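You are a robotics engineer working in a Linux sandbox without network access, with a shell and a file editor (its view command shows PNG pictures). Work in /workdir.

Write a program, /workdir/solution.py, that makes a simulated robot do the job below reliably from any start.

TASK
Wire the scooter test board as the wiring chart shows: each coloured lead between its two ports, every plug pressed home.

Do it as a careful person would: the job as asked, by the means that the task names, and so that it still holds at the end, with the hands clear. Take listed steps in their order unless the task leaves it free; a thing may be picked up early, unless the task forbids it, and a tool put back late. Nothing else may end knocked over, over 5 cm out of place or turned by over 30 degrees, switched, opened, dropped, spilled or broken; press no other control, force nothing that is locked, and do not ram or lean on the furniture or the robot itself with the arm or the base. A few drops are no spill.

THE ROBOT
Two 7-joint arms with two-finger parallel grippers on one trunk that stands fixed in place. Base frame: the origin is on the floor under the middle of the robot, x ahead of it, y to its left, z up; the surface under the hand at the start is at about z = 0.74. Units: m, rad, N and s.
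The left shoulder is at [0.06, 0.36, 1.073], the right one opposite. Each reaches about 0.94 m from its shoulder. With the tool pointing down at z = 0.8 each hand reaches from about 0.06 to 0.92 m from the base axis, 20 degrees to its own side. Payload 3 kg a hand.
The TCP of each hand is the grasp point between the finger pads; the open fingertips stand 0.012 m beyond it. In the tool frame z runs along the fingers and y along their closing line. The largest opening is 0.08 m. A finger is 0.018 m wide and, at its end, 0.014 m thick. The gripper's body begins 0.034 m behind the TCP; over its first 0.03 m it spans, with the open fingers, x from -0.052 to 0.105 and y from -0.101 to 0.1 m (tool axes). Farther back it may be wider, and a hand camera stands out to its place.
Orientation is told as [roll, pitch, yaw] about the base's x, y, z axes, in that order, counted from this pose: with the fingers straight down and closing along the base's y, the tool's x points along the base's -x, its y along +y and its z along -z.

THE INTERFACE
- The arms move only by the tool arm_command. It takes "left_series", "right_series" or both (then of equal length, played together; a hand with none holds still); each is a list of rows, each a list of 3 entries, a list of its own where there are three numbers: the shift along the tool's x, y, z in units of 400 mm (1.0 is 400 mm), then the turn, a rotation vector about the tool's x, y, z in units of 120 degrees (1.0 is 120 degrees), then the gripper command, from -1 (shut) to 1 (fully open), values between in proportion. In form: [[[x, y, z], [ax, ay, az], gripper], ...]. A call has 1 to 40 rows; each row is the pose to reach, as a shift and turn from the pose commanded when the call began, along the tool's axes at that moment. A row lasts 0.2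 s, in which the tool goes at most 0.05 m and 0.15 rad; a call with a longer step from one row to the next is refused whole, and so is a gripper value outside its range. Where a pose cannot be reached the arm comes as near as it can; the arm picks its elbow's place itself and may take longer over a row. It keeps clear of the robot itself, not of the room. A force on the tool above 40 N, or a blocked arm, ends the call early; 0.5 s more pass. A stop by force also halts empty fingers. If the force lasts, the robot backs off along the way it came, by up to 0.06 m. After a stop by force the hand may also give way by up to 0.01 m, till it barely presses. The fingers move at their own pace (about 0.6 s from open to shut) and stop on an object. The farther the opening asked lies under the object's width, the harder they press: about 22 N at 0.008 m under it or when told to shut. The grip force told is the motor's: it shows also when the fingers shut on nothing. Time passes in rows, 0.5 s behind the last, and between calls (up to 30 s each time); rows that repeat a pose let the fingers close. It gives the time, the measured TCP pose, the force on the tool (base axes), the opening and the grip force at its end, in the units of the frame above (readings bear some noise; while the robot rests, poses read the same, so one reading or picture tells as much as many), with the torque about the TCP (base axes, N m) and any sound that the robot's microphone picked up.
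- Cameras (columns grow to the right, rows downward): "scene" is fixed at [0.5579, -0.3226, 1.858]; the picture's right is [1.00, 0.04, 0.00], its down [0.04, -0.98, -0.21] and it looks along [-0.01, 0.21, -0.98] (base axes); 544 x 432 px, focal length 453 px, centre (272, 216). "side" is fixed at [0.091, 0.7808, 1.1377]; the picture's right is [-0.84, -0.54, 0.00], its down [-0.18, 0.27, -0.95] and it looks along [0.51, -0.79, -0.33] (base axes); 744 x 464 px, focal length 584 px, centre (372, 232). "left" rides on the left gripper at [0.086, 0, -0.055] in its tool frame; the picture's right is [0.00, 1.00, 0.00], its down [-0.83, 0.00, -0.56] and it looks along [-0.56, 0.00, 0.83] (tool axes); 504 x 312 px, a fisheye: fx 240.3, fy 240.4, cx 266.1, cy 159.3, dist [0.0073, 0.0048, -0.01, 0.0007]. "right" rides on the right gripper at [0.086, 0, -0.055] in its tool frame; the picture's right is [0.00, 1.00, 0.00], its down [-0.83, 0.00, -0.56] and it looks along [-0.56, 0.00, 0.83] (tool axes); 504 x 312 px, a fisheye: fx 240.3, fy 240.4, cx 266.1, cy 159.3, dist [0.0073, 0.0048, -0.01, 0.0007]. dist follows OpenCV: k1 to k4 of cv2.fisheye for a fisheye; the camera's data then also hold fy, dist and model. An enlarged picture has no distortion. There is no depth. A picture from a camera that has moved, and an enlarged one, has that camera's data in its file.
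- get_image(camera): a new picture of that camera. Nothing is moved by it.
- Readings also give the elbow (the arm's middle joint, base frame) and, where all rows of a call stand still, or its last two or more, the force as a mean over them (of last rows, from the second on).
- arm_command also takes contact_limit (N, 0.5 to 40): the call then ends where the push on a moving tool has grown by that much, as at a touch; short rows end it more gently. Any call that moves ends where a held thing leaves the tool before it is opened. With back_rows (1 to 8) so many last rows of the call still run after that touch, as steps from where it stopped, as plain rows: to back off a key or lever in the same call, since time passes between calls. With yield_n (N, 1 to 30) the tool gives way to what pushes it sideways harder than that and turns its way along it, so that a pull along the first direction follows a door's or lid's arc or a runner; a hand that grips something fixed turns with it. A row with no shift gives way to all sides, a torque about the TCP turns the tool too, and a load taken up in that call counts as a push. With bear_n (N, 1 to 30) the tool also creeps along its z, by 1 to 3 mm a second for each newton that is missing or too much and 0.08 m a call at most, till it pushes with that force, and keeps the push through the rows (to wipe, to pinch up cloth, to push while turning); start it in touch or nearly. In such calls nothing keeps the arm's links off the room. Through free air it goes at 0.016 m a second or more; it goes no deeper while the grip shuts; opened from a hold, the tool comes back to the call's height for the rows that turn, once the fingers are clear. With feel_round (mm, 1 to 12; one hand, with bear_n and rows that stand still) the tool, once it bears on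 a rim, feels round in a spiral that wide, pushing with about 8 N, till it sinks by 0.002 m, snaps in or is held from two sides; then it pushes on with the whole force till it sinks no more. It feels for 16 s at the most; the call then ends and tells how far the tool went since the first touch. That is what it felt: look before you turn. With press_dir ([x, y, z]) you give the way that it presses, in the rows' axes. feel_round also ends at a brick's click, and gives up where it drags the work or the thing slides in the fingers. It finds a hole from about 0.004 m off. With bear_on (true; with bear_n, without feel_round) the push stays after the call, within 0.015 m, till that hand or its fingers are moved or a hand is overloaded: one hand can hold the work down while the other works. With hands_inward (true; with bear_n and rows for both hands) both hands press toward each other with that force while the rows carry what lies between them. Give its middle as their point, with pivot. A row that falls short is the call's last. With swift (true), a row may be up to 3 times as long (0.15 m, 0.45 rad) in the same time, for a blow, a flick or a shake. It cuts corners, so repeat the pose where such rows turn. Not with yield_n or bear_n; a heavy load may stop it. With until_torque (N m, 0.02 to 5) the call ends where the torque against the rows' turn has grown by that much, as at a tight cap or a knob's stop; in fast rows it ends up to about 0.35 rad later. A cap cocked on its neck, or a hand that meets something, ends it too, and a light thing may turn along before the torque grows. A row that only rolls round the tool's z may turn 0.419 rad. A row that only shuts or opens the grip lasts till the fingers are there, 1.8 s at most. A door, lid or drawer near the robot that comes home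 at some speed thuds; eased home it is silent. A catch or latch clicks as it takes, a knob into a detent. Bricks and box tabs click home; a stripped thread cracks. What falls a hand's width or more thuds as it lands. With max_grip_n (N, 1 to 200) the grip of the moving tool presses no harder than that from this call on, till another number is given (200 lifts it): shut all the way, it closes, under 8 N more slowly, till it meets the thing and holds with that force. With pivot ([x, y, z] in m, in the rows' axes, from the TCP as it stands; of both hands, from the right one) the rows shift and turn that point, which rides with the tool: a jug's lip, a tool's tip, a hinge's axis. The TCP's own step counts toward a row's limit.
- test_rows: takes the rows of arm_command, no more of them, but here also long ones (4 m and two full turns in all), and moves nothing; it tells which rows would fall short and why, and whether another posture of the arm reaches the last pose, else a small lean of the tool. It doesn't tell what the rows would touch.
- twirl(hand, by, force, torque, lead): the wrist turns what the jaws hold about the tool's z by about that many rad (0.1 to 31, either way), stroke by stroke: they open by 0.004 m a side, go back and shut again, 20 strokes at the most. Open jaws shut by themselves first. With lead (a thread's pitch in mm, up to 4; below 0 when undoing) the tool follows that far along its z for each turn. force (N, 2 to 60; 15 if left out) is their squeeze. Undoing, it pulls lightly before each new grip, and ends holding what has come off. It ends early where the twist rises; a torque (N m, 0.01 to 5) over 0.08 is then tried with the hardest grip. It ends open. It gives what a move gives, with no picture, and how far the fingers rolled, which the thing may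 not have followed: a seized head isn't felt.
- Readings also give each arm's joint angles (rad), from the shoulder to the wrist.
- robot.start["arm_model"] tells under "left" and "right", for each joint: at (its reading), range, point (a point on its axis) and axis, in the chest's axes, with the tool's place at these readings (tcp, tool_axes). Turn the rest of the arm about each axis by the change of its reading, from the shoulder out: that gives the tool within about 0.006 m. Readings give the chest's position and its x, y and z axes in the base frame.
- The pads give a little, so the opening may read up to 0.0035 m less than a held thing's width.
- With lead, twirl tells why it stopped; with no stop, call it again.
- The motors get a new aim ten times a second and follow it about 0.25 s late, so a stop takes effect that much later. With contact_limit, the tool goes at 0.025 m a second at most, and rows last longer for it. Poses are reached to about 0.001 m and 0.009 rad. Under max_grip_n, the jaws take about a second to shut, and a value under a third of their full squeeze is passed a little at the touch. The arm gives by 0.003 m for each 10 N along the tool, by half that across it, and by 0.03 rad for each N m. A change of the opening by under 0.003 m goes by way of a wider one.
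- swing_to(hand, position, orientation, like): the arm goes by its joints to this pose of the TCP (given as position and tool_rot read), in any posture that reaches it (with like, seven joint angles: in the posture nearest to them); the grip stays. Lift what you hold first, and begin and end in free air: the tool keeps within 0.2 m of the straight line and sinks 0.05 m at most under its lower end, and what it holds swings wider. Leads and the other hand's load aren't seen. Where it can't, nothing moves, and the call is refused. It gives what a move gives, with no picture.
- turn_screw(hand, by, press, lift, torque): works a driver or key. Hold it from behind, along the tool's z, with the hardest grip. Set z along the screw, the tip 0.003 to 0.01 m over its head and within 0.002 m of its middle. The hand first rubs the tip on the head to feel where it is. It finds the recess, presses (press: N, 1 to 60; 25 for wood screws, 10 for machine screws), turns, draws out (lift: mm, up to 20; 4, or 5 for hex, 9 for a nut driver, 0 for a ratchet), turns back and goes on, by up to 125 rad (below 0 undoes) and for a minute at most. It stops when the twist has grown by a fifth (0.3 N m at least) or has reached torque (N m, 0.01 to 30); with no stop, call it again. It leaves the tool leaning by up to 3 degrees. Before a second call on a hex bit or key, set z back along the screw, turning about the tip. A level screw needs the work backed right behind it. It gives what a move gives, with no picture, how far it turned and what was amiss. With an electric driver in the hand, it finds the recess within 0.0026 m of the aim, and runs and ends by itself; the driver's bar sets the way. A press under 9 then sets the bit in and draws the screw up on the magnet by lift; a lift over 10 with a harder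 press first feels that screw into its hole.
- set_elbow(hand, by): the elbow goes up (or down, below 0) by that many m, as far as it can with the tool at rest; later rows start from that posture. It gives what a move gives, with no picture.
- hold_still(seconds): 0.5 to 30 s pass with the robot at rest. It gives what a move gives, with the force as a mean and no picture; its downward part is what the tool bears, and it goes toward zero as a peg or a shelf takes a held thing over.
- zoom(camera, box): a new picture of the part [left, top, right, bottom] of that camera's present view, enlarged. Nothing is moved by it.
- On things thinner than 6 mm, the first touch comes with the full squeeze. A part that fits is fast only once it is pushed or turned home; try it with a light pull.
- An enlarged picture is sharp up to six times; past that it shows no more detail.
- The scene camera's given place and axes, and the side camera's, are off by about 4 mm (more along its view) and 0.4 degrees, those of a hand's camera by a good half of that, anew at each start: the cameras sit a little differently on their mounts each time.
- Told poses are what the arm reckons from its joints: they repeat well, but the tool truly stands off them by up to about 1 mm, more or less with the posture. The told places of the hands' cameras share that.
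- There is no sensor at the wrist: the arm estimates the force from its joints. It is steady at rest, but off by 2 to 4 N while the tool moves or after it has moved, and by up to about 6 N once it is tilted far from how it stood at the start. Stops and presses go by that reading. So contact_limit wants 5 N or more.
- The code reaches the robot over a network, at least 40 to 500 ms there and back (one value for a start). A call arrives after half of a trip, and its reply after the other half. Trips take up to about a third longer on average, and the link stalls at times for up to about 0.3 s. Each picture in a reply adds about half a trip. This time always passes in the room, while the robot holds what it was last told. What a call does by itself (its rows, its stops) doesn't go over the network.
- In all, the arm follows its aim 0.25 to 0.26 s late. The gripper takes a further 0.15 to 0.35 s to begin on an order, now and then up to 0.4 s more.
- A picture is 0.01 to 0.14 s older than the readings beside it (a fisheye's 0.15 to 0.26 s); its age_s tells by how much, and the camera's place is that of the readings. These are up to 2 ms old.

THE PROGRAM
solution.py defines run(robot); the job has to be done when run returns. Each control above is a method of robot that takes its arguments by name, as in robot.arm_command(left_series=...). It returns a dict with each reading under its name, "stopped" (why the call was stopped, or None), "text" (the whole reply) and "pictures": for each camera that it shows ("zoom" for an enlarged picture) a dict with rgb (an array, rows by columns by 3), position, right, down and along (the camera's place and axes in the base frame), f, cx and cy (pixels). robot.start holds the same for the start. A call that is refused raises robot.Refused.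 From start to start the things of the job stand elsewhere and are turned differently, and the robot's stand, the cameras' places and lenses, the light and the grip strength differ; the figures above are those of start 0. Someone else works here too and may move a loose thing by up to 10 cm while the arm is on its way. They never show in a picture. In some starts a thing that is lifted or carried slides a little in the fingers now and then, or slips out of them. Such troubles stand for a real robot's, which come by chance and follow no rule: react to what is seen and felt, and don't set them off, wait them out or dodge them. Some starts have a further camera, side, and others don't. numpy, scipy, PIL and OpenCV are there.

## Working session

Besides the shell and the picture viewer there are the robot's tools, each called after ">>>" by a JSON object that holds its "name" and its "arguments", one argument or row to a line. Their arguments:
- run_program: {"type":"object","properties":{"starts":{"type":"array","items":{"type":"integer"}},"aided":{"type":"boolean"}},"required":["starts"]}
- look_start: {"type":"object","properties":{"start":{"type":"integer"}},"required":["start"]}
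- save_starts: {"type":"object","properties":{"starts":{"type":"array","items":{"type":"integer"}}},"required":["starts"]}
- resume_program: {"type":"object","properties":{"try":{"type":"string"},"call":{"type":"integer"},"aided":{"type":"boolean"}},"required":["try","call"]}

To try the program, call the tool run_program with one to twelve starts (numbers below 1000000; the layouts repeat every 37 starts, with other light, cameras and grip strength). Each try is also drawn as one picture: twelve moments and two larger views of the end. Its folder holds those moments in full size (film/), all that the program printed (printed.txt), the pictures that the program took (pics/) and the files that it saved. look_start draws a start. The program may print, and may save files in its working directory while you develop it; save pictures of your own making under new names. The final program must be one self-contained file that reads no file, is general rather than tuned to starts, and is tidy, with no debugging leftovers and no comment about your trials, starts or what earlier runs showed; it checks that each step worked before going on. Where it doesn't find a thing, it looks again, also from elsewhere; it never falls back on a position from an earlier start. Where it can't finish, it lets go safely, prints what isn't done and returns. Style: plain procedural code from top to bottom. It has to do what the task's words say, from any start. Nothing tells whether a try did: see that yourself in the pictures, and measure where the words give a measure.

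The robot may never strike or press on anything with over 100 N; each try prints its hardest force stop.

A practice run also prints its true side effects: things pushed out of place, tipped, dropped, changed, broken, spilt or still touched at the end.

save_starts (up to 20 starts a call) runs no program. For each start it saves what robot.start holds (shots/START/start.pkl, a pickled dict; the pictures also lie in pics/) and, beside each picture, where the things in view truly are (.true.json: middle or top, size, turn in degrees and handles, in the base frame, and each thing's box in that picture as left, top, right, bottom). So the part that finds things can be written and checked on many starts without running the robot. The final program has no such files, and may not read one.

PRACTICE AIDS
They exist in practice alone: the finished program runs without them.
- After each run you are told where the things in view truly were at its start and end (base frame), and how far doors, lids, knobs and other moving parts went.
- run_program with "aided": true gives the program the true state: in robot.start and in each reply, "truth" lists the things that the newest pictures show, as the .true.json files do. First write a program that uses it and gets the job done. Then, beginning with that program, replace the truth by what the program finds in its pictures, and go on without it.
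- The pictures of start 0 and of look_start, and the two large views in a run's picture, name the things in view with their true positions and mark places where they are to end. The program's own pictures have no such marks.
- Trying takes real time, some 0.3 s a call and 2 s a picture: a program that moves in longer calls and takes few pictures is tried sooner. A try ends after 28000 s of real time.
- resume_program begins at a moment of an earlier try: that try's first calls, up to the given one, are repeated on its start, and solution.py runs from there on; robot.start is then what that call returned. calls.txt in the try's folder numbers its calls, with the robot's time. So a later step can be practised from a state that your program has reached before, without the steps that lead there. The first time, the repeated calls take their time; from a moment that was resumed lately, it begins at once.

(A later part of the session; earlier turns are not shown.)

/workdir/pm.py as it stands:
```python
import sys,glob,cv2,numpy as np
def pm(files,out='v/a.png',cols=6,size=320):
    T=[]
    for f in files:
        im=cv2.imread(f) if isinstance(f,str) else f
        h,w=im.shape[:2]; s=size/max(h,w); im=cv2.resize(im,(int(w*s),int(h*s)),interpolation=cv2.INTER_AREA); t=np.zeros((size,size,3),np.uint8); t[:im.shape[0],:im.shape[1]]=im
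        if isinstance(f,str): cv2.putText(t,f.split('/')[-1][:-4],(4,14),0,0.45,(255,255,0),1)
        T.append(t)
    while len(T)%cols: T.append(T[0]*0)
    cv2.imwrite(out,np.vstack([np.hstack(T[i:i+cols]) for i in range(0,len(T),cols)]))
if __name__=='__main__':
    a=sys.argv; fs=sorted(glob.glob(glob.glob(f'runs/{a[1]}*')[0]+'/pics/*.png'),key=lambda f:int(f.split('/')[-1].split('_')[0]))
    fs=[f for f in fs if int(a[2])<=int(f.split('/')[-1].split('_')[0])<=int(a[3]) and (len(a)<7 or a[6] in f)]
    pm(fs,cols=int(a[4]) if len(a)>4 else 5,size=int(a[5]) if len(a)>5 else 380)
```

```bash
cd /workdir; cat src/a_base.py; cat src/e_flow.py
```

```text
"""Wire the scooter test board as its chart shows.

A plug lies flat and has to go in upright, so each one passes from hand to hand: one hand holds it
across its fingers, the other takes it along its fingers and presses it home. The second plug of a
lead is caught while it hangs from the first. Lengths are in m and angles in degrees.
"""
import itertools
import time

import cv2
import numpy as np
from scipy.ndimage import maximum_filter
from scipy.optimize import least_squares, linear_sum_assignment
from scipy.spatial.transform import Rotation

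HANDS = ('left', 'right')
OTHER = {'left': 'right', 'right': 'left'}
SIDE = {'left': 1, 'right': -1}
X, Y, Z = np.eye(3)
TOOL_DOWN = np.diag([-1.0, 1.0, -1.0])
CAMERA_AT = np.array([0.086, 0.0, -0.055])
FINGERTIP = 0.012
SHOULDER = {hand: np.array([0.06, SIDE[hand] * 0.36, 1.073]) for hand in HANDS}
EASY_POSTURE = [0, -0.4, 0, 2.4, 0, 1.1, 0]

# The board's ports from its middle, x away from the robot: the back row, then the front row.
PORTS = np.array([(27, y, 0) for y in (180.5, 143.5, 106.5, 69.5, 18.5, -18.5, -55.5, -92.5, -143.5, -180.5)]
                 + [(-27, y, 0) for y in (172.5, 111.5, 74.5, 25.5, -11.5, -48.5, -100.5, -137.5)]) / 1000
BOARD_HEIGHT = 0.024
BOARD_TINT = np.array([1.04, 1.0, 0.91])

# A plug's pose is its shoulder (where the pin leaves the body) and the way that the pin points.
PIN, PIN_RADIUS, BODY, BODY_RADIUS = 0.009, 0.0024, 0.026, 0.0065
# Stretches of its outline, on the pin, the body and the sleeve: place from the shoulder, radius, length.
PROFILE = np.array([(t, 2.4, 3.5) for t in (5.3, 1.8)] + [(-t, 6.5, 3.25) for t in np.arange(1.6, 26, 3.25)]
                   + [(-28.5, 4.0, 4.5), (-33, 3.3, 4.5)]) / 1000
COLOURS = {'yellow': (190, 170, 45), 'orange': (200, 105, 45), 'red': (150, 42, 42), 'brown': (100, 68, 48),
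           'green': (42, 110, 58), 'blue': (42, 72, 155), 'purple': (95, 62, 135), 'black': (46, 46, 46),
           'white': (200, 200, 195)}
# Spots where a plug has its colour, and spots beside it where it has not: place, offset to the side, weight.
COLOUR_SPOTS = np.array([(t / 1000, side * offset / 1000, weight) for side in (1, -1) for t, offset, weight in (
    (-2, 4.5, 0.1), (-10, 4.5, 0.1), (-17, 4.5, 0.1), (-24, 4.5, 0.1), (-31, 1.5, 0.1),
    (5, 1, -0.07), (-3, 8.5, -0.05), (-13, 8.5, -0.05), (-23, 8.5, -0.05), (-32, 6.5, -0.05))])
CABLE, CABLE_STEP = 0.255, 0.006
PLUG_OPENING, EASY_GRASP = 0.022, 1.5
HOLD_WIDTHS = {'along': (0.01, 0.0145), 'cross': (0.01, 0.0145), 'cable': (0.0012, 0.0055)}

# What stands about the board, in its frame: x from and to, y from and to, and top.
OBSTACLES = [(-0.122, 0.122, -0.202, 0.202, 0),         # the board
             (-0.108, -0.072, 0.158, 0.19, 0.021),      # its lamp
             (-0.12, -0.068, -0.06, 0.123, 0.022),      # regulator and battery
             (-0.112, -0.068, -0.142, -0.098, 0.02),    # key switch
             (0.068, 0.122, -0.2, 0.16, 0.03),          # stator, CDI unit and coil
             (0.13, 1, -0.235, 0.21, 0.06), (0.155, 1, -0.235, 0.21, 0.3),      # the chart
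             (0.265, 1, -1, 1, 1),                                              # the wall
             (-0.11, -0.03, -1, -0.5, 1), (-1, 1, -1, -0.53, 1),                # the rack
             (-0.16, 0.07, 0.525, 1, 0.012), (0.07, 1, 0.515, 1, 0.04)]         # trays and tools
# Points on a hand and its wrist, in the tool frame.
HAND_POINTS = np.array([(x, y, -0.034) for x in (-0.021, 0, 0.021) for y in np.linspace(-0.1, 0.1, 15)]
                       + [(x, y, -0.055) for x in (-0.032, 0.032) for y in np.linspace(-0.1, 0.1, 9)]
                       + [(x, y, z) for x, z in ((-0.052, -0.043), (0.091, -0.047), (0.105, -0.067))
                          for y in (-0.025, 0, 0.025)]
                       + [(0.06 * np.cos(a), 0.06 * np.sin(a), -0.11) for a in np.arange(8) * np.pi / 4])
LYING_SCORE, HANGING_SCORE, HELD_SCORE, SEATED_SCORE = 0.85, 0.73, 0.45, 0.3
EDGE_FLOOR, COLOUR_WEIGHT, SMOOTH_WEIGHT, PRIOR = 0.12, 0.4, 0.5, 0.03

state = {}


# ---------------------------------------------------------------- geometry

def unit(v):
    return v / np.linalg.norm(v, axis=-1, keepdims=True)


def turn(axis, degrees):
    return Rotation.from_rotvec(np.radians(degrees) * np.asarray(axis)).as_matrix()


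def frame(z, x):
    """Axes with the given z, and their x as near as may be to the given one."""
    z = unit(z)
    x = unit(x - z * (x @ z))
    return np.column_stack([x, np.cross(z, x), z])


def tool(hand, lean=0, twist=0):
    """Fingers leaning toward the other hand; twist 90 has the camera above them, -90 below."""
    return turn(X, -SIDE[hand] * lean) @ turn(Z, SIDE[hand] * twist) @ TOOL_DOWN


def on_board(point):
    """From the board's frame to the base frame."""
    return state['board'] + np.asarray(point) @ state['board_axes'].T


def from_board(point):
    return (np.asarray(point) - state['board']) @ state['board_axes']


def over_board(points):
    return np.all(np.abs(from_board(points)[..., :2]) < [0.122, 0.202], -1)


def ground(points):
    """The height of whatever stands under the points."""
    x, y, _ = np.moveaxis(from_board(points), -1, 0)
    plugs = [(px - 0.011, px + 0.011, py - 0.011, py + 0.011, 0.04) for px, py, _ in PORTS[list(state['seated'])]]
    tops = [np.where((x0 < x) & (x < x1) & (y0 < y) & (y < y1), top, -BOARD_HEIGHT)
            for x0, x1, y0, y1, top in OBSTACLES + plugs]
    return state['board'][2] + np.max(tops, 0)


# ---------------------------------------------------------------- motion

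def pose(hand):
    reply = state['reply']
    return (np.array(reply[hand + '_position']),
            Rotation.from_euler('xyz', reply[hand + '_tool_rot']).as_matrix() @ TOOL_DOWN)


def width(hand):
    return state['reply'][hand + '_width']


def to_numbers(hand, position, axes):
    """A pose as position, lean and twist, with the twist inside the wrist's range."""
    lean = np.cross(-Z, axes[:, 2])
    lean *= np.arctan2(np.linalg.norm(lean), -axes[2, 2]) / (np.linalg.norm(lean) + 1e-12)
    twist = Rotation.from_matrix(Rotation.from_rotvec(-lean).as_matrix() @ axes @ TOOL_DOWN).as_rotvec()[2]
    if twist * SIDE[hand] > np.radians(140):
        twist -= 2 * np.pi * SIDE[hand]
    return np.r_[position, lean[:2], twist]


def to_poses(numbers):
    zero = np.zeros(len(numbers))
    lean = Rotation.from_rotvec(np.c_[numbers[:, 3:5], zero])
    twist = Rotation.from_rotvec(np.c_[zero, zero, numbers[:, 5]])
    return numbers[:, :3], lean * twist * Rotation.from_matrix(TOOL_DOWN)


def rows_for(hand, positions, rotations):
    position, axes = pose(hand)
    shifts = (positions - position) @ axes / 0.4
    turns = (Rotation.from_matrix(axes.T) * rotations).as_rotvec() / np.radians(120)
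    grip = float(np.clip(state['opening'][hand] / 0.04 - 1, -1, 1))
    return [[s.tolist(), t.tolist(), grip] for s, t in zip(shifts, turns)]


def plan(ways, pace):
    """Poses, a row apart and easing in and out, along each hand's list of waypoints."""
    knots = {h: np.array([to_numbers(h, *p) for p in [pose(h)] + way]) for h, way in ways.items()}

    def sample(hand, share):
        at = np.linspace(0, 1, len(knots[hand]))
        return to_poses(np.column_stack([np.interp(share, at, column) for column in knots[hand].T]))

    share = np.linspace(0, 1, 121)
    steps = np.full(120, 1e-6)
    for hand in ways:
        positions, rotations = sample(hand, share)
        steps = np.maximum(steps, np.linalg.norm(np.diff(positions, axis=0), axis=1) / 0.045)
        steps = np.maximum(steps, (rotations[:-1].inv() * rotations[1:]).magnitude() / 0.135)
    length = np.r_[0, np.cumsum(steps)] / pace
    count = int(np.ceil(length[-1] + 1.5)) if length[-1] > 0.3 else 1
    speed = np.minimum(1, np.minimum(np.arange(count) + 1, count - np.arange(count)) / 2.5)
    share = np.interp(np.cumsum(speed) / speed.sum() * length[-1], length, share)
    return {hand: sample(hand, share) for hand in ways}


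def command(**arguments):
    reply = state['reply'] = state['robot'].arm_command(**arguments)
    log_call(arguments, reply)  #D
    return reply


def move(ways, pace=1.0, **options):
    """Take the hands through their waypoints together. Raises RuntimeError if they are stopped."""
    path = plan(ways, pace)
    count = len(next(iter(path.values()))[0])
    for first in range(0, count, 40):
        part = slice(first, first + 40)
        reply = command(**{h + '_series': rows_for(h, p[part], r[part]) for h, (p, r) in path.items()}, **options)
        if reply['stopped']:
            raise RuntimeError('a move was stopped: ' + str(reply['stopped']))
        for hand, kind in state['hold'].items():
            if kind and width(hand) < HOLD_WIDTHS[kind][0]:
                raise RuntimeError(f'the {hand} hand has lost its hold')


def go(hand, position, axes=None, pace=1.0, **options):
    move({hand: [(position, pose(hand)[1] if axes is None else axes)]}, pace, **options)


def go_exactly(hand, position, axes, pace=1.0):
    """Go there, and take out what is left of the error."""
    for _ in range(3):
        go(hand, position, axes, pace)
        now, now_axes = pose(hand)
        if np.linalg.norm(now - position) < 0.0008 and np.abs(now_axes - axes).max() < 0.015:
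            return
    if np.linalg.norm(now - position) > 0.003:
        raise RuntimeError(f'the {hand} hand does not reach its aim')


def push(hand, position, force, speed):
    """Go straight toward the position until the hand meets that force."""
    start, axes = pose(hand)
    count = min(int(np.linalg.norm(position - start) / (0.2 * speed)) + 1, 39)
    rows = rows_for(hand, np.linspace(start, position, count + 1)[1:], Rotation.from_matrix([axes] * count))
    return command(**{hand + '_series': rows + rows[-1:]}, contact_limit=force)


def rest_pose(hand):
    return on_board([-0.14, SIDE[hand] * 0.33, 0.32]), TOOL_DOWN


def unwind(hand, position):
    """Swing the arm by its joints into an easy posture, with the fingers down at this position."""
    try:
        state['reply'] = state['robot'].swing_to(hand=hand, position=position.tolist(), orientation=[0, 0, 0],
                                                 like=EASY_POSTURE)
        log_call({hand + '_series': 0}, state['reply']); log('swing', state['reply'][hand + '_joint angles'])  #D
    except state['robot'].Refused:
        pass


def rest(*hands):
    """Take empty hands out of the way, and bring an elbow that has wandered back up."""
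    move({hand: [rest_pose(hand)] for hand in hands})
    for hand in hands:
        if max(abs(state['reply'][hand + '_joint angles'][joint]) for joint in (2, 4)) > 0.25:
            unwind(hand, rest_pose(hand)[0])


def raise_elbow(hand):
    """An elbow that has swung outward would bring the forearm against the rack when the hand leans."""
    for _ in range(3):
        if SIDE[hand] * (state['reply'][hand + '_elbow'][1] - SHOULDER[hand][1]) < 0.04:
            return
        state['reply'] = state['robot'].set_elbow(hand=hand, by=0.15)
        log_call({hand + '_series': 0}, state['reply']); log('elbow', hand, state['reply'][hand + '_elbow'])  #D


def bear_down(hand, **options):
    """Press what the hand holds straight down with an even force; True if something was heard to snap."""
    reply = command(**{hand + '_series': [[[0, 0, 0], [0, 0, 0], -1]] * 8}, bear_n=25,
                    press_dir=(-Z @ pose(hand)[1]).tolist(), **options)
    return 'snap' in str(reply.get('heard'))


def set_fingers(hand, opening):
    state['opening'][hand] = opening
    row = [[0, 0, 0], [0, 0, 0], float(np.clip(opening / 0.04 - 1, -1, 1))]
    command(**{hand + '_series': [row, row]})


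# ---------------------------------------------------------------- cameras

def project(picture, points):
    d = (np.asarray(points) - picture['position']) @ picture['axes']
    x, y, z = d[..., 0], d[..., 1], d[..., 2]
    if picture.get('model') == 'fisheye':
        radius = np.hypot(x, y) + 1e-12
        angle = np.arctan2(radius, z)
        scale = angle * np.polyval(np.r_[picture['dist'][::-1], 1], angle ** 2) / radius
    else:
        scale = 1 / np.maximum(z, 1e-3)
    return np.stack([picture['cx'] + picture['f'] * x * scale, picture['cy'] + picture['f'] * y * scale], -1)


def sight(picture, pixels):
    """The directions in which the pixels of an enlarged picture look."""
    flat = (np.asarray(pixels, float) - [picture['cx'], picture['cy']]) / picture['f']
    return unit(np.concatenate([flat, np.ones_like(flat[..., :1])], -1) @ picture['axes'].T)


def on_level(picture, pixels, height):
    rays = sight(picture, pixels)
    return picture['position'] + rays * (height - picture['position'][2]) / rays[..., 2:]


def remount(picture, error):
    """The picture with its camera shifted, turned and scaled by the seven numbers of its mounting error."""
    axes = np.column_stack([picture['right'], picture['down'], picture['along']])
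    return dict(picture, position=picture['position'] + axes @ error[:3], f=picture['f'] * (1 + error[6]),
                axes=axes @ Rotation.from_rotvec(error[3:6]).as_matrix())


def sample_at(image, pixels):
    pixels = pixels.astype(np.float32)
    return cv2.remap(image, pixels[..., 0], pixels[..., 1], cv2.INTER_LINEAR, borderMode=cv2.BORDER_REPLICATE)


def grid(corner, along_rows, along_columns, rows, columns):
    return corner + np.arange(rows)[:, None, None] * along_rows + np.arange(columns)[None, :, None] * along_columns


def enlarge(hand, box):
    """A picture is a little older than the camera's told place, so the arm is first given time to settle."""
    time.sleep(0.4)
    reply = state['robot'].zoom(camera=hand, box=[int(v) for v in box])
    picture = dict(remount(reply['pictures']['zoom'], state['mount'][hand]), hand=hand)
    picture['rgb'] = np.clip(picture['rgb'] * state['balance'][hand], 0, 255).astype(np.uint8)
    log_picture(picture, reply)  #D
    return picture


def look_at(hand, point, size):
    """An enlarged picture from the hand's camera, about `size` wide at the point."""
    lens = state['lens'][hand]
    position, axes = pose(hand)
    camera = dict(lens, position=position + axes @ CAMERA_AT, axes=axes @ lens['axes'])
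    height, breadth = lens['rgb'].shape[:2]
    half = np.clip(size / 2 * lens['f'] / np.linalg.norm(point - camera['position']), 36, height / 2 - 1)
    column, row = np.clip(project(camera, point), half, [breadth - half, height - half])
    return enlarge(hand, [column - half, row - half, column + half, row + half])


def shrunk(picture, scale):
    return dict(picture, rgb=cv2.resize(picture['rgb'], None, fx=scale, fy=scale, interpolation=cv2.INTER_AREA),
                **{key: picture[key] * scale for key in ('f', 'cx', 'cy')})


def viewpoint(hand, point, axes, distance):
    """The pose with these axes from which the hand's camera has the point in its middle."""
    return point - axes @ (state['lens'][hand]['axes'][:, 2] * distance + CAMERA_AT), axes
< truncated lines 329-482 >
...t(catcher, middle, 0.24), Y * side))
    plug = find_hanging(colour, views, middle)
    closer = look_at(catcher, plug[0] - plug[1] * BODY / 2, 0.08)
    state['fit'] = 'hang2'  #D
    plug, score = fit_plug(colour, [views[0][0], closer], plug, X, (0.002, 0.002, 0.004), (4, 8))
    log('hanging', plug[0] - middle, plug[1])  #D
    grasps = [cross_grasp(plug, turn(Z, -side * azimuth) @ Y * side, 0.004, angle)
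              for azimuth, angle in ((0, 14), (20, 9), (40, 4))]
    position, axes = min(grasps, key=lambda grasp: max(grasp[1][2, 2], 0.5))
    wrist_height = position[2] - 0.28 * axes[2, 2]
    awkward = plug[1][2] > -0.5 or plug[1][1] * side > 0.58 or wrist_height < state['board'][2] + 0.09
    if score < HANGING_SCORE or awkward:
        raise RuntimeError('the plug does not hang so that it can be taken')
    go(catcher, position - axes[:, 2] * 0.07, axes)
    go_exactly(catcher, position, axes, 0.6)
    close_on(catcher, 'cross', plug)
    if state['hold'][holder] == 'cross':
        state['hold'][holder] = 'cable'


def set_free(hand):
    """Let go of the lead, which hangs from the other hand or stands in its port."""
    keeper = OTHER[hand]
    if state['hold'][keeper] and not any(c == state['colour'] for c in state['seated'].values()):
        middle = work_spot(0, 0.38)
        gap = np.clip(np.linalg.norm(pose(hand)[0] - pose(keeper)[0]) - 0.06, 0.08, 0.16)
        move({keeper: [(middle, tool(keeper, 60, -90 if state['hold'][keeper] == 'cross' else 90))],
              hand: [(middle + [0, SIDE[hand] * gap, 0.04], pose(hand)[1])]}, 0.7)
    let_go(hand, 0.05)
    draw_back(hand, 0.06)


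# ---------------------------------------------------------------- plugging in

def standing_plug(colour, pictures, port):
    """The pose of the plug that the pictures show standing in the port, or None."""
    state['fit'] = 'seated'  #D
    plug, score = fit_plug(colour, pictures, (on_board(PORTS[port]), -Z), X, (0.004, 0.0005, 0.0005), (1, 1))
    return plug if score > SEATED_SCORE else None


def leave_standing(hand):
    """Let go of a plug in its port. Its cable bends away from the robot, so the fingers slip off it the other way."""
    position, axes = pose(hand)
    let_go(hand, 0.022)
    move({hand: [(position + [-0.026, 0, 0.036], axes), (position + [-0.026, 0, 0.065], axes),
                 (position + [-0.02, SIDE[hand] * 0.05, 0.15], TOOL_DOWN)]}, 0.6)


def sweep_socket(hand, position, axes):
    """Circle a socket with the pin just over the board, to push away a cable that would get under the plug."""
    ring = [position + turn(Z, 180 * state['misses'] + angle) @ X * [0.013, 0.008, 0] for angle in range(0, 361, 45)]
    move({hand: [(ring[0] + Z * 0.03, axes), (ring[0], axes)]}, 0.3)
    move({hand: [(point, axes) for point in ring[4:] + ring[:5] + [position]]}, 0.1)


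def insert(colour, hand, port):
    """Press the plug that is held along the fingers home in the port."""
    helper, side = OTHER[hand], SIDE[hand]
    socket = on_board(PORTS[port])
    above = (socket + Z * 0.1, TOOL_DOWN)
    aside = present_pose(helper, socket + [0, -side * 0.16, 0.145])
    if pose(hand)[0][2] < socket[2] + 0.12:
        move({hand: [above], helper: [aside]}, 0.6)
    elif state['hold'][helper]:
        middle = (pose(helper)[0] + aside[0]) / 2 + Z * 0.02
        move({hand: [(middle + [0, side * 0.15, 0.12], tool(hand, 25, 40)), above],
              helper: [(middle, tool(helper, 65, -90)), aside]}, 0.8)
    else:
        move({hand: [(pose(hand)[0] + Z * 0.01, pose(hand)[1]), above],
              helper: [(aside[0] + Z * 0.04, aside[1]), aside]}, 0.8)
    guess = held_plug(hand)
    own, other = (look_at(h, guess[0] - guess[1] * 0.008, 0.07) for h in (hand, helper))
    other = without_fingers(other, hand)
    state['fit'] = 'along'  #D
    for wide in (1, 3):
        plug, score = fit_plug(colour, [own, dict(other, weight=2 * other['weight'])], guess, Y,
                               (0.003 * wide, 0.0007, 0.002 * wide), (1, 5 * wide))
        if score > HELD_SCORE:
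            break
    note_plug(hand, plug)
    shoulder, direction = state['in_hand'][hand]
    lean = np.degrees(np.arcsin(direction[0]))
    if abs(lean) > 16 or shoulder[2] < FINGERTIP + 0.003 or state['misses'] >= 3:
        state['misses'] = 0
        give_up_grip(hand, 'the plug does not sit well along the fingers')
    axes = TOOL_DOWN @ turn(Y, np.clip(lean, -3, 3) - lean)
    state['tag'] = 'socket'  #D
    picture = look_at(hand, socket, 0.07)
    pixel = find_sockets(picture).get(port)
    log('socket', port, None if pixel is None else (on_level(picture, pixel, socket[2]) - socket)[:2] * 1000)  #D
    if pixel is not None:
        socket = socket + np.clip(on_level(picture, pixel, socket[2]) - socket, -0.002, 0.002) / 2
    home = socket - axes @ shoulder
    if pixel is None or state['misses']:
        sweep_socket(hand, home + Z * (PIN + 0.001), axes)
    go_exactly(hand, home + Z * (PIN + 0.006), axes, 0.5)
    snaps = [bear_down(hand, feel_round=4), bear_down(hand)]
    log('insert', port, (pose(hand)[0] - home) * 1000, state['reply'][hand + '_force'], 'snap' if any(snaps) else None, snaps)  #D
    if not any(snaps) or pose(hand)[0][2] > home[2] + 0.0025:
        state['misses'] += 1
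        go(hand, home + Z * 0.04, axes, 0.3)
        raise RuntimeError('the plug did not snap home')
    state['misses'] = 0
    state['seated'][port] = colour
    leave_standing(hand)
    popped = 'pop' in str(state['reply'].get('heard'))
    if popped and standing_plug(colour, [look_at(hand, socket + Z * 0.01, 0.08)], port) is None:
        del state['seated'][port]
        raise RuntimeError('the plug came out again')


def pull_out(port, shoulder):
    """Take the plug that stands in a port along the fingers of the nearer hand, and draw it out."""
    log('pull out', port, shoulder - on_board(PORTS[port]))  #D
    hand = min(HANDS, key=lambda hand: reach_to(hand, [port]))
    state['opening'][hand] = 0.025
    move({hand: [(shoulder + Z * 0.22, TOOL_DOWN)], OTHER[hand]: [rest_pose(OTHER[hand])]})
    go_exactly(hand, shoulder + Z * 0.065, TOOL_DOWN, 0.6)
    if push(hand, shoulder + Z * 0.025, 10, 0.02)['stopped']:
        raise RuntimeError('the fingers met something on the way down')
    del state['seated'][port]
    close_on(hand, 'along', (shoulder, -Z))
    go(hand, shoulder + Z * 0.06, TOOL_DOWN, 0.2)
    return hand


def unplug(port):
    """Lift a lead off the board, to start afresh with it when its other end was lost."""
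    hand = pull_out(port, on_board(PORTS[port]))
    go(hand, on_board(PORTS[port]) + Z * 0.3, TOOL_DOWN, 0.5)


# ---------------------------------------------------------------- the job

def attempt(step, *arguments):
    """Carry out a step: True when it is done, False if it was put off, None if it went wrong."""
    try:
        return step(*arguments) is not False
    except (RuntimeError, ValueError, IndexError, cv2.error, state['robot'].Refused) as error:
        print(f'{step.__name__}: {error}')
        log('MISHAP', state.get('colour'), error)  #D
        snapshot()  #D
        return None


def back_off(hand):
    """Draw an empty hand back from whatever it is at, to where it has room."""
    set_fingers(hand, max(width(hand), 0.02))
    position, axes = pose(hand)
    go(hand, position - axes[:, 2] * [1, 1, axes[2, 2] < 0] * 0.08, axes, 0.7)
    x, y, z = from_board(pose(hand)[0])
    if z < 0.2 and not state['hold'][OTHER[hand]]:
        go(hand, on_board([min(x, 0.08), np.clip(y, -0.35, 0.4), 0.2]), pace=0.7)
    rest(hand)


def regroup():
    """After a mishap: note what the hands still hold, and draw the empty ones back."""
    for hand in HANDS:
        if state['hold'][hand] and width(hand) < HOLD_WIDTHS[state['hold'][hand]][0]:
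            state['hold'][hand] = 'cable' if width(hand) > HOLD_WIDTHS['cable'][0] else None
    for hand in HANDS:
        if not state['hold'][hand]:
            attempt(back_off, hand)


def reach_to(hand, ports):
    """How far out the hand has to go for these ports; the other one needs room beside it."""
    if hand == 'left' and PORTS[ports, 1].min() < -0.03:
        return np.inf
    return np.linalg.norm((on_board(PORTS[ports]) - SHOULDER[hand])[:, :2], axis=1).max()


def holding(kind):
    return next((hand for hand in HANDS if state['hold'][hand] == kind), None)


def next_step(colour, ports, may_wait):
    """Take the lead one step further, from whatever the hands now hold."""
    along, cross, cable = holding('along'), holding('cross'), holding('cable')
    free = [port for port in ports if port not in state['seated']]
    log('step', colour, dict(state['hold']), free)  #D
    if cable and (state['hold'][OTHER[cable]] or len(free) == 1):
        return set_free(cable)
    if along and (cross or len(free) == 1):
        return insert(colour, along, max(free, key=lambda port: PORTS[port, 1] * SIDE[along]))
    if along or cable:
        return catch(colour, along or cable)
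    if cross and len(free) == 1:
        return hand_over(colour, cross, pose(cross)[0])
    if cross and reach_to(OTHER[cross], ports) <= max(0.76, reach_to(cross, ports)):
        return hand_over(colour, cross, work_spot(0, 0.38))
    if cross:
        return catch(colour, cross)
    if len(free) == 1:
        return unplug(next(port for port in ports if port not in free))
    return pick_up(colour, may_wait)


def put_aside(ports):
    """Leave a lead that would not go in on the table, where it is in nobody's way."""
    seated = [port for port in ports if port in state['seated']]
    holders = [hand for hand in HANDS if state['hold'][hand]]
    if holders and (seated or len(holders) == 2):
        set_free(holders[-1])
    if seated:
        unplug(seated[0])
    for hand in HANDS:
        if state['hold'][hand]:
            lay_down(hand)


def clear_hands():
    """Open the hands and take them to their places of rest."""
    for hand in HANDS:
        if state['hold'][hand]:
            let_go(hand, 0.04)
    low = [hand for hand in HANDS if pose(hand)[0][2] < state['board'][2] + 0.25]
    if low:
        move({hand: [(pose(hand)[0] + Z * 0.08, pose(hand)[1])] for hand in low})
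    rest(*HANDS)


def wire(colour, ports, may_wait):
    """Wire one lead: True when it is in, False if it had better wait, None if it went wrong."""
    state.update(colour=colour, misses=0, drags=0, catches=0, mishaps=0)
    outcome = True
    while any(port not in state['seated'] for port in ports) and outcome is not False:
        outcome = attempt(next_step, colour, ports, may_wait)
        if outcome is None:
            state['mishaps'] += 1
            regroup()
            if state['mishaps'] >= 5:
                attempt(put_aside, ports)
                break
    attempt(clear_hands)
    return outcome


def wire_all(wiring):
    """Wire the leads that are not in yet: back row first, since each loop lies over the ports behind it."""
    def span(colour):
        """The stretch of the board that a loop covers; between ports that lie one behind the other it falls aside."""
        ys = PORTS[wiring[colour], 1]
        margin = 0.035 if np.ptp(ys) < 0.02 else 0.005
        return ys.min() - margin, ys.max() + margin

    pending = sorted((c for c in wiring if any(port not in state['seated'] for port in wiring[c])),
                     key=lambda c: (-PORTS[wiring[c], 0].sum(), np.ptp(span(c))))
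    pending = [c for c in pending if not ONLY or c in ONLY]  #D
    failures, waiting = [], set()
    while pending:
        ready = [c for i, c in enumerate(pending)
                 if not any(span(c)[0] < span(b)[1] and span(b)[0] < span(c)[1] for b in pending[:i])]
        fresh = [c for c in ready if c not in waiting]
        colour = (fresh or ready)[0]
        outcome = wire(colour, wiring[colour], bool(fresh))
        snapshot()  #D
        waiting = set() if outcome else waiting | {colour}
        if outcome is None:
            failures.append(colour)
        if outcome or failures.count(colour) == 2:
            pending.remove(colour)


def inspect():
    """Look at the plugs from the front, and note where to grip those that are not seen fully home."""
    state['doubtful'] = {}
    for hand in HANDS:
        pictures, aim = [], on_board([0, SIDE[hand] * 0.1, 0.01])
        state['opening'][hand] = 0.08
        for twist, pitch in ((0, -12), (-40, -5)):
            go(hand, *viewpoint(hand, aim, tool(hand, 0, twist) @ turn(Y, pitch), 0.33))
            state['tag'] = 'inspect'  #D
            pictures.append(look_at(hand, aim, 0.24))
        rest(hand)
        plugs = {port: standing_plug(colour, pictures, port)
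                 for port, colour in state['seated'].items() if PORTS[port, 1] * SIDE[hand] > 0}
        usual = max(state['board'][2], np.median([plug[0][2] for plug in plugs.values() if plug] or [0]))
        for port, plug in plugs.items():
            if plug is None:
                state['doubtful'][port] = on_board(PORTS[port])
            elif plug[0][2] > usual + 0.0025:
                state['doubtful'][port] = plug[0] - plug[1] * [0.02, 0.02, 0]


def plug_in_anew(colour, ports):
    """Draw a doubtful plug of this lead out, and put it in again."""
    port = next((port for port in ports if port in state['doubtful']), None)
    if port is not None:
        if attempt(pull_out, port, state['doubtful'][port]) is None:
            regroup()
        wire(colour, ports, False)


def prepare():
    find_board()
    calibrate()
    state['wiring'] = read_chart()
    for area in AREAS[:2]:
        survey(area)


def run(robot):
    start = robot.start
    state.clear()
    state.update(robot=robot, reply=start, seated={}, doubtful={}, in_hand={}, hang={}, lens={}, surveys={}, tried=[],
                 hold={h: None for h in HANDS}, opening={h: 0.08 for h in HANDS},
                 mount={h: np.zeros(7) for h in HANDS}, balance={h: np.ones(3) for h in HANDS})
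    for hand in HANDS:
        lens = remount(start['pictures'][hand], np.zeros(7))
        state['lens'][hand] = dict(lens, axes=pose(hand)[1].T @ lens['axes'])
    if not (attempt(prepare) or attempt(prepare)):
        if 'board' in state:
            attempt(clear_hands)
        print('Not done: no lead is wired.')
        return
    for last_round in (False, False, True):
        wire_all(state['wiring'])
        inspected = attempt(inspect)
        missing = [colour for colour, ports in state['wiring'].items()
                   if any(port not in state['seated'] or port in state['doubtful'] for port in ports)]
        missing = [c for c in missing if not ONLY or c in ONLY]  #D
        if last_round or (inspected and not missing):
            break
        for colour in missing:
            plug_in_anew(colour, state['wiring'][colour])
    attempt(clear_hands)
    if missing:
        print('Not done: these leads are not home in both ports: ' + ', '.join(missing))
    else:
        print('All leads are wired.')
```

```bash
cd /workdir; sed -n 1,175p src/e_flow.py; cat k4.py; cat kin.py; cat src/y_7412.py; cat src/z_debug.py
```

```text
# ---------------------------------------------------------------- passing plugs from hand to hand

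def held_plug(hand, at=None):
    """Where the plug in this hand is, by its last measured place in the fingers."""
    position, axes = at or pose(hand)
    shoulder, direction = state['in_hand'][hand]
    return position + axes @ shoulder, axes @ direction


def note_plug(hand, plug):
    """Keep the plug's place in the fingers, which centre it along their closing line."""
    position, axes = pose(hand)
    state['in_hand'][hand] = ((plug[0] - position) @ axes * [1, 0, 1], unit(plug[1] @ axes * [1, 0, 1]))
    log('in hand', hand, state['in_hand'][hand][0][::2] * 1000, '%.1f deg' % np.degrees(np.arctan2(*state['in_hand'][hand][1][::2])), width(hand))  #D


def close_on(hand, kind, plug=None):
    """Shut the fingers, and check that what is between them is as thick as it should be."""
    for _ in range(2):
        set_fingers(hand, 0)
        if not state['reply']['stopped']:
            break
    low, high = HOLD_WIDTHS[kind]
    if not low < width(hand) < high:
        raise RuntimeError(f'the {hand} hand closed to {width(hand):.4f} m, which is not a {kind} hold')
    state['hold'][hand], state['catches'] = kind, 0
    state['hang'][hand] = (0.25 if kind == 'along' else 0.305, 90)
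    if plug:
        note_plug(hand, plug)


def let_go(hand, opening):
    state['hold'][hand] = None
    set_fingers(hand, opening)


def draw_back(hand, distance):
    position, axes = pose(hand)
    go(hand, position - axes[:, 2] * distance)


def give_up_grip(hand, reason):
    """From now on this hand only holds the lead up; its plug has to be taken anew."""
    state['hold'][hand] = 'cable'
    raise RuntimeError(reason)


def work_spot(y, height):
    board = state['board']
    return np.array([np.clip(board[0] - 0.03, 0.51, 0.6), board[1] / 2 + y, board[2] + height])


def present_pose(hand, point):
    return point, tool(hand, 48, -90)


def along_grasp(giver, plug, back):
    """The pose that has a presented plug along the fingers, with the TCP that far behind its shoulder."""
    shoulder, direction = plug
    return shoulder - direction * back, frame(direction, -pose(giver)[1][:, 2])


def hand_over(colour, giver, place):
    """The other hand takes the giver's plug from behind, along its fingers."""
    taker = OTHER[giver]
    state['opening'][taker] = 0.04
    shoulder, direction = held_plug(giver, present_pose(giver, place))
    middle = shoulder - direction * 0.012
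    move({giver: [present_pose(giver, place)], taker: [viewpoint(taker, middle, tool(taker, 55, 0), 0.22)]})
    raise_elbow(taker)
    pictures = [look_at(taker, middle, 0.08)]
    position, axes = along_grasp(giver, held_plug(giver), 0.07)
    move({taker: [(position + axes @ [0.025, 0, -0.04], axes), (position, axes)]})
    pictures += [look_at(hand, middle, 0.07) for hand in (taker, giver)]
    state['fit'] = 'cross'  #D
    for wide in (1, 3):
        plug, score = fit_plug(colour, pictures, held_plug(giver), pose(giver)[1][:, 1],
                               (0.003 * wide, 0.001, 0.003 * wide), (1, 8 * wide))
        if score > HELD_SCORE:
            break
    note_plug(giver, plug)
    shoulder, direction = state['in_hand'][giver]
    back = max(0.023, (shoulder[0] + 0.009) / direction[0] + 0.016)
    if score < HELD_SCORE - 0.15 or back > 0.032 or not -0.8 < direction[2] < 0.1:
        give_up_grip(giver, 'the plug does not sit well across the fingers')
    plug = plug[0], held_plug(giver)[1]
    go_exactly(taker, *along_grasp(giver, plug, back), 0.5)
    close_on(taker, 'along', plug)
    let_go(giver, 0.03)
    draw_back(giver, 0.09)


def still_picture(hand, point, size):
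    """A picture of the place, once nothing swings in it any more."""
    picture = look_at(hand, point, size)
    for wait in (0.5, 1.8, 2.3, 2.8, 3.3, 3.8, 4.3):
        state['robot'].hold_still(seconds=wait)
        log_call({}, state['reply'])  #D
        earlier, picture = picture, look_at(hand, point, size)
        change = cv2.GaussianBlur(picture['rgb'].astype(np.float32) - earlier['rgb'], (0, 0), 2)
        moved = np.mean(np.abs(change - np.median(change, (0, 1))).max(2) > 14)
        log('moved', '%.4f' % moved)  #D
        if moved < 0.001:
            break
    return picture


def find_hanging(colour, views, middle):
    """The plug that hangs about the middle in two pictures, each given with the way that it looks."""
    spots = []
    for picture, way in views:
        coloured = likeness(cv2.blur(picture['rgb'], (3, 3)), colour) * 0.6
        found = spot_plugs(picture, colour, coloured, middle, frame(way, -Z), 0.24, range(-60, 61, 10))
        spots += [(rank - value, point, axis, picture, way) for rank, (value, point, axis) in enumerate(found[:5])]
    best = (None, 0)
    for _, point, axis, picture, way in sorted(spots, key=lambda spot: spot[0]):
        pictures = [picture] + [other for other, _ in views if other is not picture]
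        state['fit'] = 'hang'  #D
        fit = fit_plug(colour, pictures, (point + axis * BODY / 2, axis), np.cross(way, axis),
                       (0.003, 0.0015, 0.0002), (5, 18), 0.035)
        best = max(best, fit, key=lambda fit: fit[1])
        if best[1] > HANGING_SCORE + 0.22:
            break
    if best[1] < HANGING_SCORE:
        raise RuntimeError('no plug is seen hanging')
    return best[0]


def catch(colour, holder):
    """Let the lead hang from one hand, and take the hanging plug across the fingers of the other."""
    catcher, side = OTHER[holder], SIDE[holder]
    length, twist = state['hang'][holder]
    middle = work_spot(side * 0.06, 0.3)
    swivel, share = ((0, 1), (45, 1), (0, 0.5), (-30, 0.75))[state['catches'] % 4]
    state['catches'] += 1
    swivel = turn(Z, side * swivel)
    ahead = -side * (0.05 if state['hold'][holder] == 'along' else 0)
    aslant = turn(Z, -side * 35)
    state['opening'][catcher] = 0.05
    high = middle + swivel @ [0, ahead, length]
    move({holder: [(high, swivel @ tool(holder, 55, twist * share))],
          catcher: [viewpoint(catcher, middle, aslant @ tool(catcher, 50, -90), 0.26)]}, 0.7)
    if np.linalg.norm(pose(holder)[0] - high) > 0.05:
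        unwind(holder, work_spot(side * 0.25, 0.45))
        raise RuntimeError(f'the {holder} hand does not reach its aim')
    state['tag'] = 'hang'  #D
    views = [(still_picture(catcher, middle, 0.24), aslant @ Y * side)]
    go(catcher, *viewpoint(catcher, middle, tool(catcher, 50, -90), 0.25))
    raise_elbow(catcher)
    state['tag'] = 'hang'  #D
    views.append((look_at(catcher, middle, 0.24), Y * side))
    plug = find_hanging(colour, views, middle)
    closer = look_at(catcher, plug[0] - plug[1] * BODY / 2, 0.08)
    state['fit'] = 'hang2'  #D
    plug, score = fit_plug(colour, [views[0][0], closer], plug, X, (0.002, 0.002, 0.004), (4, 8))
    log('hanging', plug[0] - middle, plug[1])  #D
    grasps = [cross_grasp(plug, turn(Z, -side * azimuth) @ Y * side, 0.004, angle)
              for azimuth, angle in ((0, 14), (20, 9), (40, 4))]
    position, axes = min(grasps, key=lambda grasp: max(grasp[1][2, 2], 0.5))
    wrist_height = position[2] - 0.28 * axes[2, 2]
    awkward = plug[1][2] > -0.5 or plug[1][1] * side > 0.58 or wrist_height < state['board'][2] + 0.09
    if score < HANGING_SCORE or awkward:
        raise RuntimeError('the plug does not hang so that it can be taken')
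    go(catcher, position - axes[:, 2] * 0.07, axes)
    go_exactly(catcher, position, axes, 0.6)
    close_on(catcher, 'cross', plug)
    if state['hold'][holder] == 'cross':
        state['hold'][holder] = 'cable'


def set_free(hand):
    """Let go of the lead, which hangs from the other hand or stands in its port."""
    keeper = OTHER[hand]
import pickle,glob,numpy as np, final as S
from scipy.spatial.transform import Rotation as R
from scipy.optimize import least_squares
d=pickle.load(open(sorted(glob.glob('shots/*/start.pkl'))[0],'rb')); m={k:np.array(v) for k,v in d['arm_model']['right'].items()}
def fk(q):
    p,A=m['tcp'].copy(),m['tool_axes'].T.copy()
    for i in range(6,-1,-1):
        r=R.from_rotvec(m['axis'][i]*(q[i]-m['at'][i])).as_matrix(); p=m['point'][i]+r@(p-m['point'][i]); A=r@A
    return p+[0,0,1.073],A
print(fk([-1.353, -0.264, 0.901, 2.321, -1.759, -0.499, 1.538]))
def ik(p,A):
    f=lambda v:(lambda pa:np.r_[(pa[0]-p)[[0,2]],0.3*(pa[1][:,2]-A[:,2])])(fk([0,v[0],0,v[1],0,v[2],0]))
    return least_squares(f,[0,2.2,0.8]).x
for z in (0.81,0.934,1.114,1.18):
    for x in (0.46,0.535,0.585,0.635,0.685,0.755):
        print('z',z,'x',x,' '.join('%5.2f'%ik(np.array([x,-0.36,z]),S.turn(S.Y,-t)@S.TOOL_DOWN)[2] for t in (0,10,20,30,40,50)))
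import pickle, numpy as np
from scipy.spatial.transform import Rotation as Rot
from scipy.optimize import least_squares
np.set_printoptions(precision=3,suppress=True,linewidth=200)
M=pickle.load(open('shots/0/start.pkl','rb'))['arm_model']
def fk(h,q,full=False):
    m=M[h]; R=np.eye(3); t=np.zeros(3); pts=[]
    for a,p,d in zip(m['axis'],m['point'],np.array(q)-m['at']):
        pts.append(R@p+t+[0,0,1.073]); r=Rot.from_rotvec(np.array(a)*d).as_matrix(); t=t+R@(p-r@p); R=R@r
    P=R@m['tcp']+t+[0,0,1.073]; T=R@np.array(m['tool_axes']).T
    return (P,T,np.array(pts)) if full else (P,T)
def ik(h,p,R,q0):
    lo,hi=np.array(M[h]['range']).T; mid=(lo+hi)/2
    def f(q):
        P,T=fk(h,q); return np.r_[(P-p)*10,Rot.from_matrix(T@R.T).as_rotvec()*2,0.02*(q-q0),0.02*q[2]]
    s=least_squares(f,np.clip(q0,lo+1e-3,hi-1e-3),bounds=(lo,hi)); return s.x,np.linalg.norm(s.fun[:6]),np.minimum(s.x-lo,hi-s.x).min()
def frame(z,x):
    z=np.array(z,float); z/=np.linalg.norm(z); x=np.array(x,float); x-=z*(x@z); x/=np.linalg.norm(x)
    return np.column_stack([x,np.cross(z,x),z])
if __name__=='__main__':
    for X,Y in [(0.5,0.3),(0.5,0.0),(0.66,0.3),(0.66,-0.15)]:
      for az in (60,90,110):
        u=np.array([np.cos(np.radians(az)),np.sin(np.radians(az)),0]); t=np.radians(50); Z=np.array([0,0,1.])
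        p=np.array([X,Y,0.92]); d=u*np.sin(t)-Z*np.cos(t); zb=-u*np.cos(t)-Z*np.sin(t)
        print(X,Y,az)
        for n,h,R,q7 in [('B','left',frame(zb,d),-1.5),('A out','right',frame(d,zb),-1.),('A in+','right',frame(d,-zb),1.8),('A in-','right',frame(d,-zb),-3.2)]:
            q,e,m=ik(h,p,R,np.array([0.3,0.1,0,2.2,0,0.8,q7])); print('   ',n,q,round(e,3),round(m,2))


W = {'yellow': [0, 10], 'white': [1, 11], 'brown': [2, 4], 'blue': [3, 5], 'orange': [7, 8], 'black': [6, 17], 'red': [12, 13], 'purple': [14, 16], 'green': [9, 15]}
_command = command
def command(**a):
    r = _command(**a)
    if len(DATA['calls']) < 16:
        log('cmd', [(k, len(v)) for k, v in a.items() if 'series' in k], *[(h, r[h + '_position'], r[h + '_tool_rot'], r[h + '_joint angles']) for h in HANDS], r['stopped'])
    return r
def run(robot):
    state.update(robot=robot, reply=robot.start, seated={}, doubtful={}, in_hand={}, hang={}, lens={}, surveys={}, tried=[], wiring=W,
                 hold={h: None for h in HANDS}, opening={h: 0.08 for h in HANDS})
    state.update({'board': np.array([ 0.574715, -0.07019 ,  0.7643  ]), 'board_axes': np.array([[ 1.      ,  0.000051,  0.      ],
       [-0.000051,  1.      ,  0.      ],
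       [ 0.      ,  0.      ,  1.      ]]), 'mount': {'left': np.array([ 0.003636, -0.001636,  0.000075,  0.002089, -0.002749,  0.002473, -0.000177]), 'right': np.array([ 0.00138 ,  0.002771, -0.003737,  0.002853,  0.002964, -0.001432, -0.000952])}, 'balance': {'left': np.array([1.036858, 1.      , 0.950316]), 'right': np.array([0.996667, 1.      , 0.983289])}})
    for hand in HANDS:
        lens = remount(robot.get_image(camera=hand)['pictures'][hand], np.zeros(7))
        state['lens'][hand] = dict(lens, axes=pose(hand)[1].T @ lens['axes'])
    log(robot.start['text'])
    state['seated'] = {p: c for c in ('yellow', 'brown', 'white', 'orange', 'black', 'green') for p in W[c]}
    state['hold']['right'] = 'cable'; state['opening'].update(right=0)
    state['hang']['right'] = (0.26, 90 * np.sign((turn(Y, 50) @ pose('right')[1])[0, 0])); log(state['hang'], to_numbers('right', *pose('right')))
    wire('blue', W['blue'], False)
def run(robot):
    state.update(robot=robot, reply=robot.start, seated={}, hold={h: None for h in HANDS}, opening={'left': 0.03, 'right': 0})
    def show(t): r = state['reply']; log(t, r['right_position'], r['right_tool_rot'], r['right_joint angles'], r['right_width'], r['stopped'])
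    show('start')
    p, a = pose('right')
    for name, kw in (('spot', dict(position=[0.545, -0.285, 1.214], orientation=[0, 0, 0], like=EASY_POSTURE)),
                     ('here', dict(position=p.tolist(), orientation=[0, 0, 0], like=EASY_POSTURE)),
                     ('rest', dict(position=[0.435, -0.40, 1.084], orientation=[0, 0, 0], like=EASY_POSTURE)),
                     ('any', dict(position=p.tolist(), orientation=[0, 0, 0]))):
        try:
            state['reply'] = robot.swing_to(hand='right', **kw); show(name); break
        except robot.Refused as e:
            log(name, 'refused', e)
    robot.get_image(camera='scene')


import pickle, time
np.set_printoptions(precision=4, suppress=True, linewidth=220)
DATA = dict(pics=[], fits=[], calls=[])
T0 = time.time()
class _L:
    def write(s, t): open('log.txt', 'a').write(t)
    def flush(s): pass
LOG = _L()
def log(*a):
    print('[%d %.0fs %.0fr]' % (len(DATA['calls']) + len(DATA['pics']) + state.get('snaps', 0), state['reply']['time'], time.time() - T0), *a, file=LOG, flush=True)
def log_call(arguments, r):
    DATA['calls'].append({k: v for k, v in r.items() if k not in ('pictures', 'arm_model', 'truth')})
    extra = [l for l in r['text'].split('\n') if l.strip() and not l.startswith(('left_', 'right_', 'time', 'chest', 'truth', 'left joints', 'right joints', 'stopped', 'heard: snap')) and 'stops so far' not in l]
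    if extra or r['stopped']:
        log('   ', str(r['stopped'])[:110], [e[:300] for e in extra], *[(h, r[h + '_position'], r[h + '_force'], r[h + '_width'], r[h + '_joint angles']) for h in HANDS if h + '_series' in arguments])
def log_picture(p, r):
    p['truth'] = r.get('truth', []); p['index'] = len(DATA['pics'])
    DATA['pics'].append(dict({k: v for k, v in p.items() if k != 'rgb'}, jpg=cv2.imencode('.jpg', p['rgb'], [1, 97, cv2.IMWRITE_JPEG_SAMPLING_FACTOR, cv2.IMWRITE_JPEG_SAMPLING_FACTOR_444])[1], tag=state.pop('tag', None),
                             poses={h: pose(h) for h in HANDS}, widths={h: width(h) for h in HANDS}, time=state['reply']['time'], seated=dict(state['seated'])))
def snapshot():
    if SNAP:
        state['snaps'] = state.get('snaps', 0) + 1
        state['robot'].get_image(camera='side' if 'side' in state['robot'].start['pictures'] else 'scene')
def save_data():
    DATA['state'] = {k: v for k, v in state.items() if k not in ('robot', 'reply')}
    pickle.dump(DATA, open('data.pkl', 'wb'))
    log('real time', time.time() - T0)
def log_fit(colour, pictures, guess, spread, plug, score, maps):
    tag = state.get('fit')
    if 'index' not in pictures[0] or 'nolog' in state: return
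    each = [float(match(p, m, plug[0][None], plug[1][None])[0]) for p, m in zip(pictures, maps)]
    middle = plug[0] - plug[1] * 0.013
    true = [np.array(t['centre']) for p in pictures[-1:] for t in p['truth'] if t['name'] == colour + ' plug']
    true = min(true, key=lambda c: np.linalg.norm(c - middle)) if true else None
    DATA['fits'].append(dict(tag=tag, colour=colour, pics=[p['index'] for p in pictures], weights=[None if 'weight' not in p else cv2.resize(np.float32(p['weight']), (126, 126)).astype(np.float16) for p in pictures], guess=guess, spread=spread, plug=plug, score=score, each=each, true=true))
    log('fit', tag, colour, '%.2f' % score, np.round(each, 2), 'moved', np.round((plug[0] - guess[0]) * 1000, 1), '%.0f deg' % np.degrees(np.arccos(min(1, plug[1] @ guess[1]))), '' if true is None else 'err %.1f' % (1000 * np.linalg.norm(middle - true)))
_run = run
def run(robot):
    try:
        _run(robot)
    finally:
        snapshot(); state['surveys'] = 0; save_data()
_attempt = attempt
def attempt(step, *a):
    if time.time() - T0 > CAP: raise TimeoutError('debug cap')
    return _attempt(step, *a)
CAP = 6500
```

```bash
cd /workdir; python3 k4.py; cat seq.py; cat fin.py; cat insp.py; ls runs | tail -30
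```

```text
(array([ 0.58378401, -0.41755361,  1.11380078]), array([[-6.39908384e-01, -6.44515771e-02,  7.65745851e-01],
       [-1.00687347e-01,  9.94924247e-01, -4.04467688e-04],
       [-7.61834548e-01, -7.73582384e-02, -6.43144718e-01]]))
z 0.81 x 0.46  0.25 -0.03 -0.34 -0.66 -0.99 -1.30
z 0.81 x 0.535  0.36  0.08 -0.20 -0.50 -0.80 -1.09
z 0.81 x 0.585  0.43  0.16 -0.12 -0.40 -0.69 -0.97
z 0.81 x 0.635  0.52  0.25 -0.03 -0.31 -0.58 -0.85
z 0.81 x 0.685  0.61  0.34  0.06 -0.21 -0.48 -0.74
z 0.81 x 0.755  0.76  0.48  0.20 -0.07 -0.33 -0.58
z 0.934 x 0.46  0.64  0.40  0.14 -0.16 -0.50 -0.87
z 0.934 x 0.535  0.68  0.43  0.16 -0.13 -0.44 -0.76
z 0.934 x 0.585  0.72  0.46  0.20 -0.08 -0.38 -0.68
z 0.934 x 0.635  0.77  0.52  0.25 -0.03 -0.31 -0.60
z 0.934 x 0.685  0.84  0.58  0.31  0.04 -0.24 -0.52
z 0.934 x 0.755  0.97  0.69  0.42  0.14 -0.13 -0.40
z 1.114 x 0.46  1.18  0.98  0.77  0.55  0.31  0.03
z 1.114 x 0.535  1.16  0.94  0.71  0.46  0.20 -0.08
z 1.114 x 0.585  1.17  0.94  0.70  0.44  0.18 -0.11
z 1.114 x 0.635  1.20  0.95  0.71  0.45  0.18 -0.10
z 1.114 x 0.685  1.25  0.99  0.73  0.47  0.20 -0.08
z 1.114 x 0.755  1.36  1.08  0.80  0.53  0.26 -0.02
z 1.18 x 0.46  1.35  1.16  0.96  0.74  0.51  0.26
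z 1.18 x 0.535  1.33  1.11  0.89  0.65  0.40  0.13
z 1.18 x 0.585  1.33  1.11  0.87  0.63  0.37  0.10
z 1.18 x 0.635  1.36  1.12  0.87  0.62  0.36  0.08
z 1.18 x 0.685  1.41  1.15  0.90  0.63  0.37  0.09
z 1.18 x 0.755  1.55  1.24  0.96  0.69  0.41  0.14
import sys,glob,json
for s in sys.argv[1:]:
    L=[l.split() for l in open(f'runs/{s}/calls.txt')]
    out=''
    for i,l in enumerate(L):
        k={'arm_command':'.','zoom':'z','hold_still':'h','set_elbow':'E','swing_to':'S'}.get(l[3],'?')
        if i%100==0: out+=f'\n{i+1:4d} {l[1]:>7}s '
        out+=k
    print(s,out)
import sys,glob,cv2
from pm import pm
ims=[]
for d in sorted(glob.glob(f'runs/{sys.argv[1]}_*')):
    fs=sorted(glob.glob(d+'/pics/*zoom*.png'),key=lambda f:int(f.split('/')[-1].split('_')[0]))[-4:]
    for f in (fs[0],fs[2]):
        im=cv2.imread(f); cv2.putText(im,d.split('start')[1]+' '+f.split('/')[-1][:-4],(4,24),0,.8,(255,255,0),2); ims.append(im)
pm(ims,cols=6,size=300)
from rp2 import *
import sys,io,contextlib,pickle
from multiprocessing import Pool
W={'yellow':(0,10),'white':(1,11),'brown':(2,4),'blue':(3,5),'orange':(7,8),'black':(6,17),'red':(12,13),'purple':(14,16),'green':(9,15)}
C={p:c for c,ps in W.items() for p in ps}
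def one(r):
    with contextlib.redirect_stdout(io.StringIO()): P,q=setup(r)
    q[:]=sorted(P)[-4:]; out={}
    for hand in S.HANDS:
        pictures=[S.look_at(hand,0,0) for _ in range(2)]
        for port in range(18):
            if S.PORTS[port,1]*S.SIDE[hand]>0:
                plug,s=S.fit_plug(C[port],pictures,(S.on_board(S.PORTS[port]),-S.Z),S.X,(0.004,0.0005,0.0005),(1,1))
                out[port]=np.r_[(plug[0]-S.on_board(S.PORTS[port]))*1000,s]
    return r,np.array([out[p] for p in range(18)])
if __name__=='__main__':
    ds=[d.split('/')[1] for d in sorted(glob.glob('runs/032_*'))]
    with Pool(2) as pool: R=dict(pool.map(one,ds))
    pickle.dump(R,open('insp32.pkl','wb'))
    for r,a in R.items(): print(r[9:].rjust(4),' '.join('%4.1f'%z for z in a[:,2]),' min score %.2f'%a[:,3].min())
028_start3727
029_start221
030_start221
031_start7402
031_start7404
031_start7406
031_start7408
031_start7410
031_start7411
031_start7413
031_start7414
031_start7415
031_start7417
031_start7420
031_start7436
032_start7405
032_start7409
032_start7412
032_start7416
032_start7418
032_start7421
032_start7423
032_start7424
032_start7425
032_start7427
032_start7429
032_start7451
033_start7412
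034_start7412
035_start7412
```

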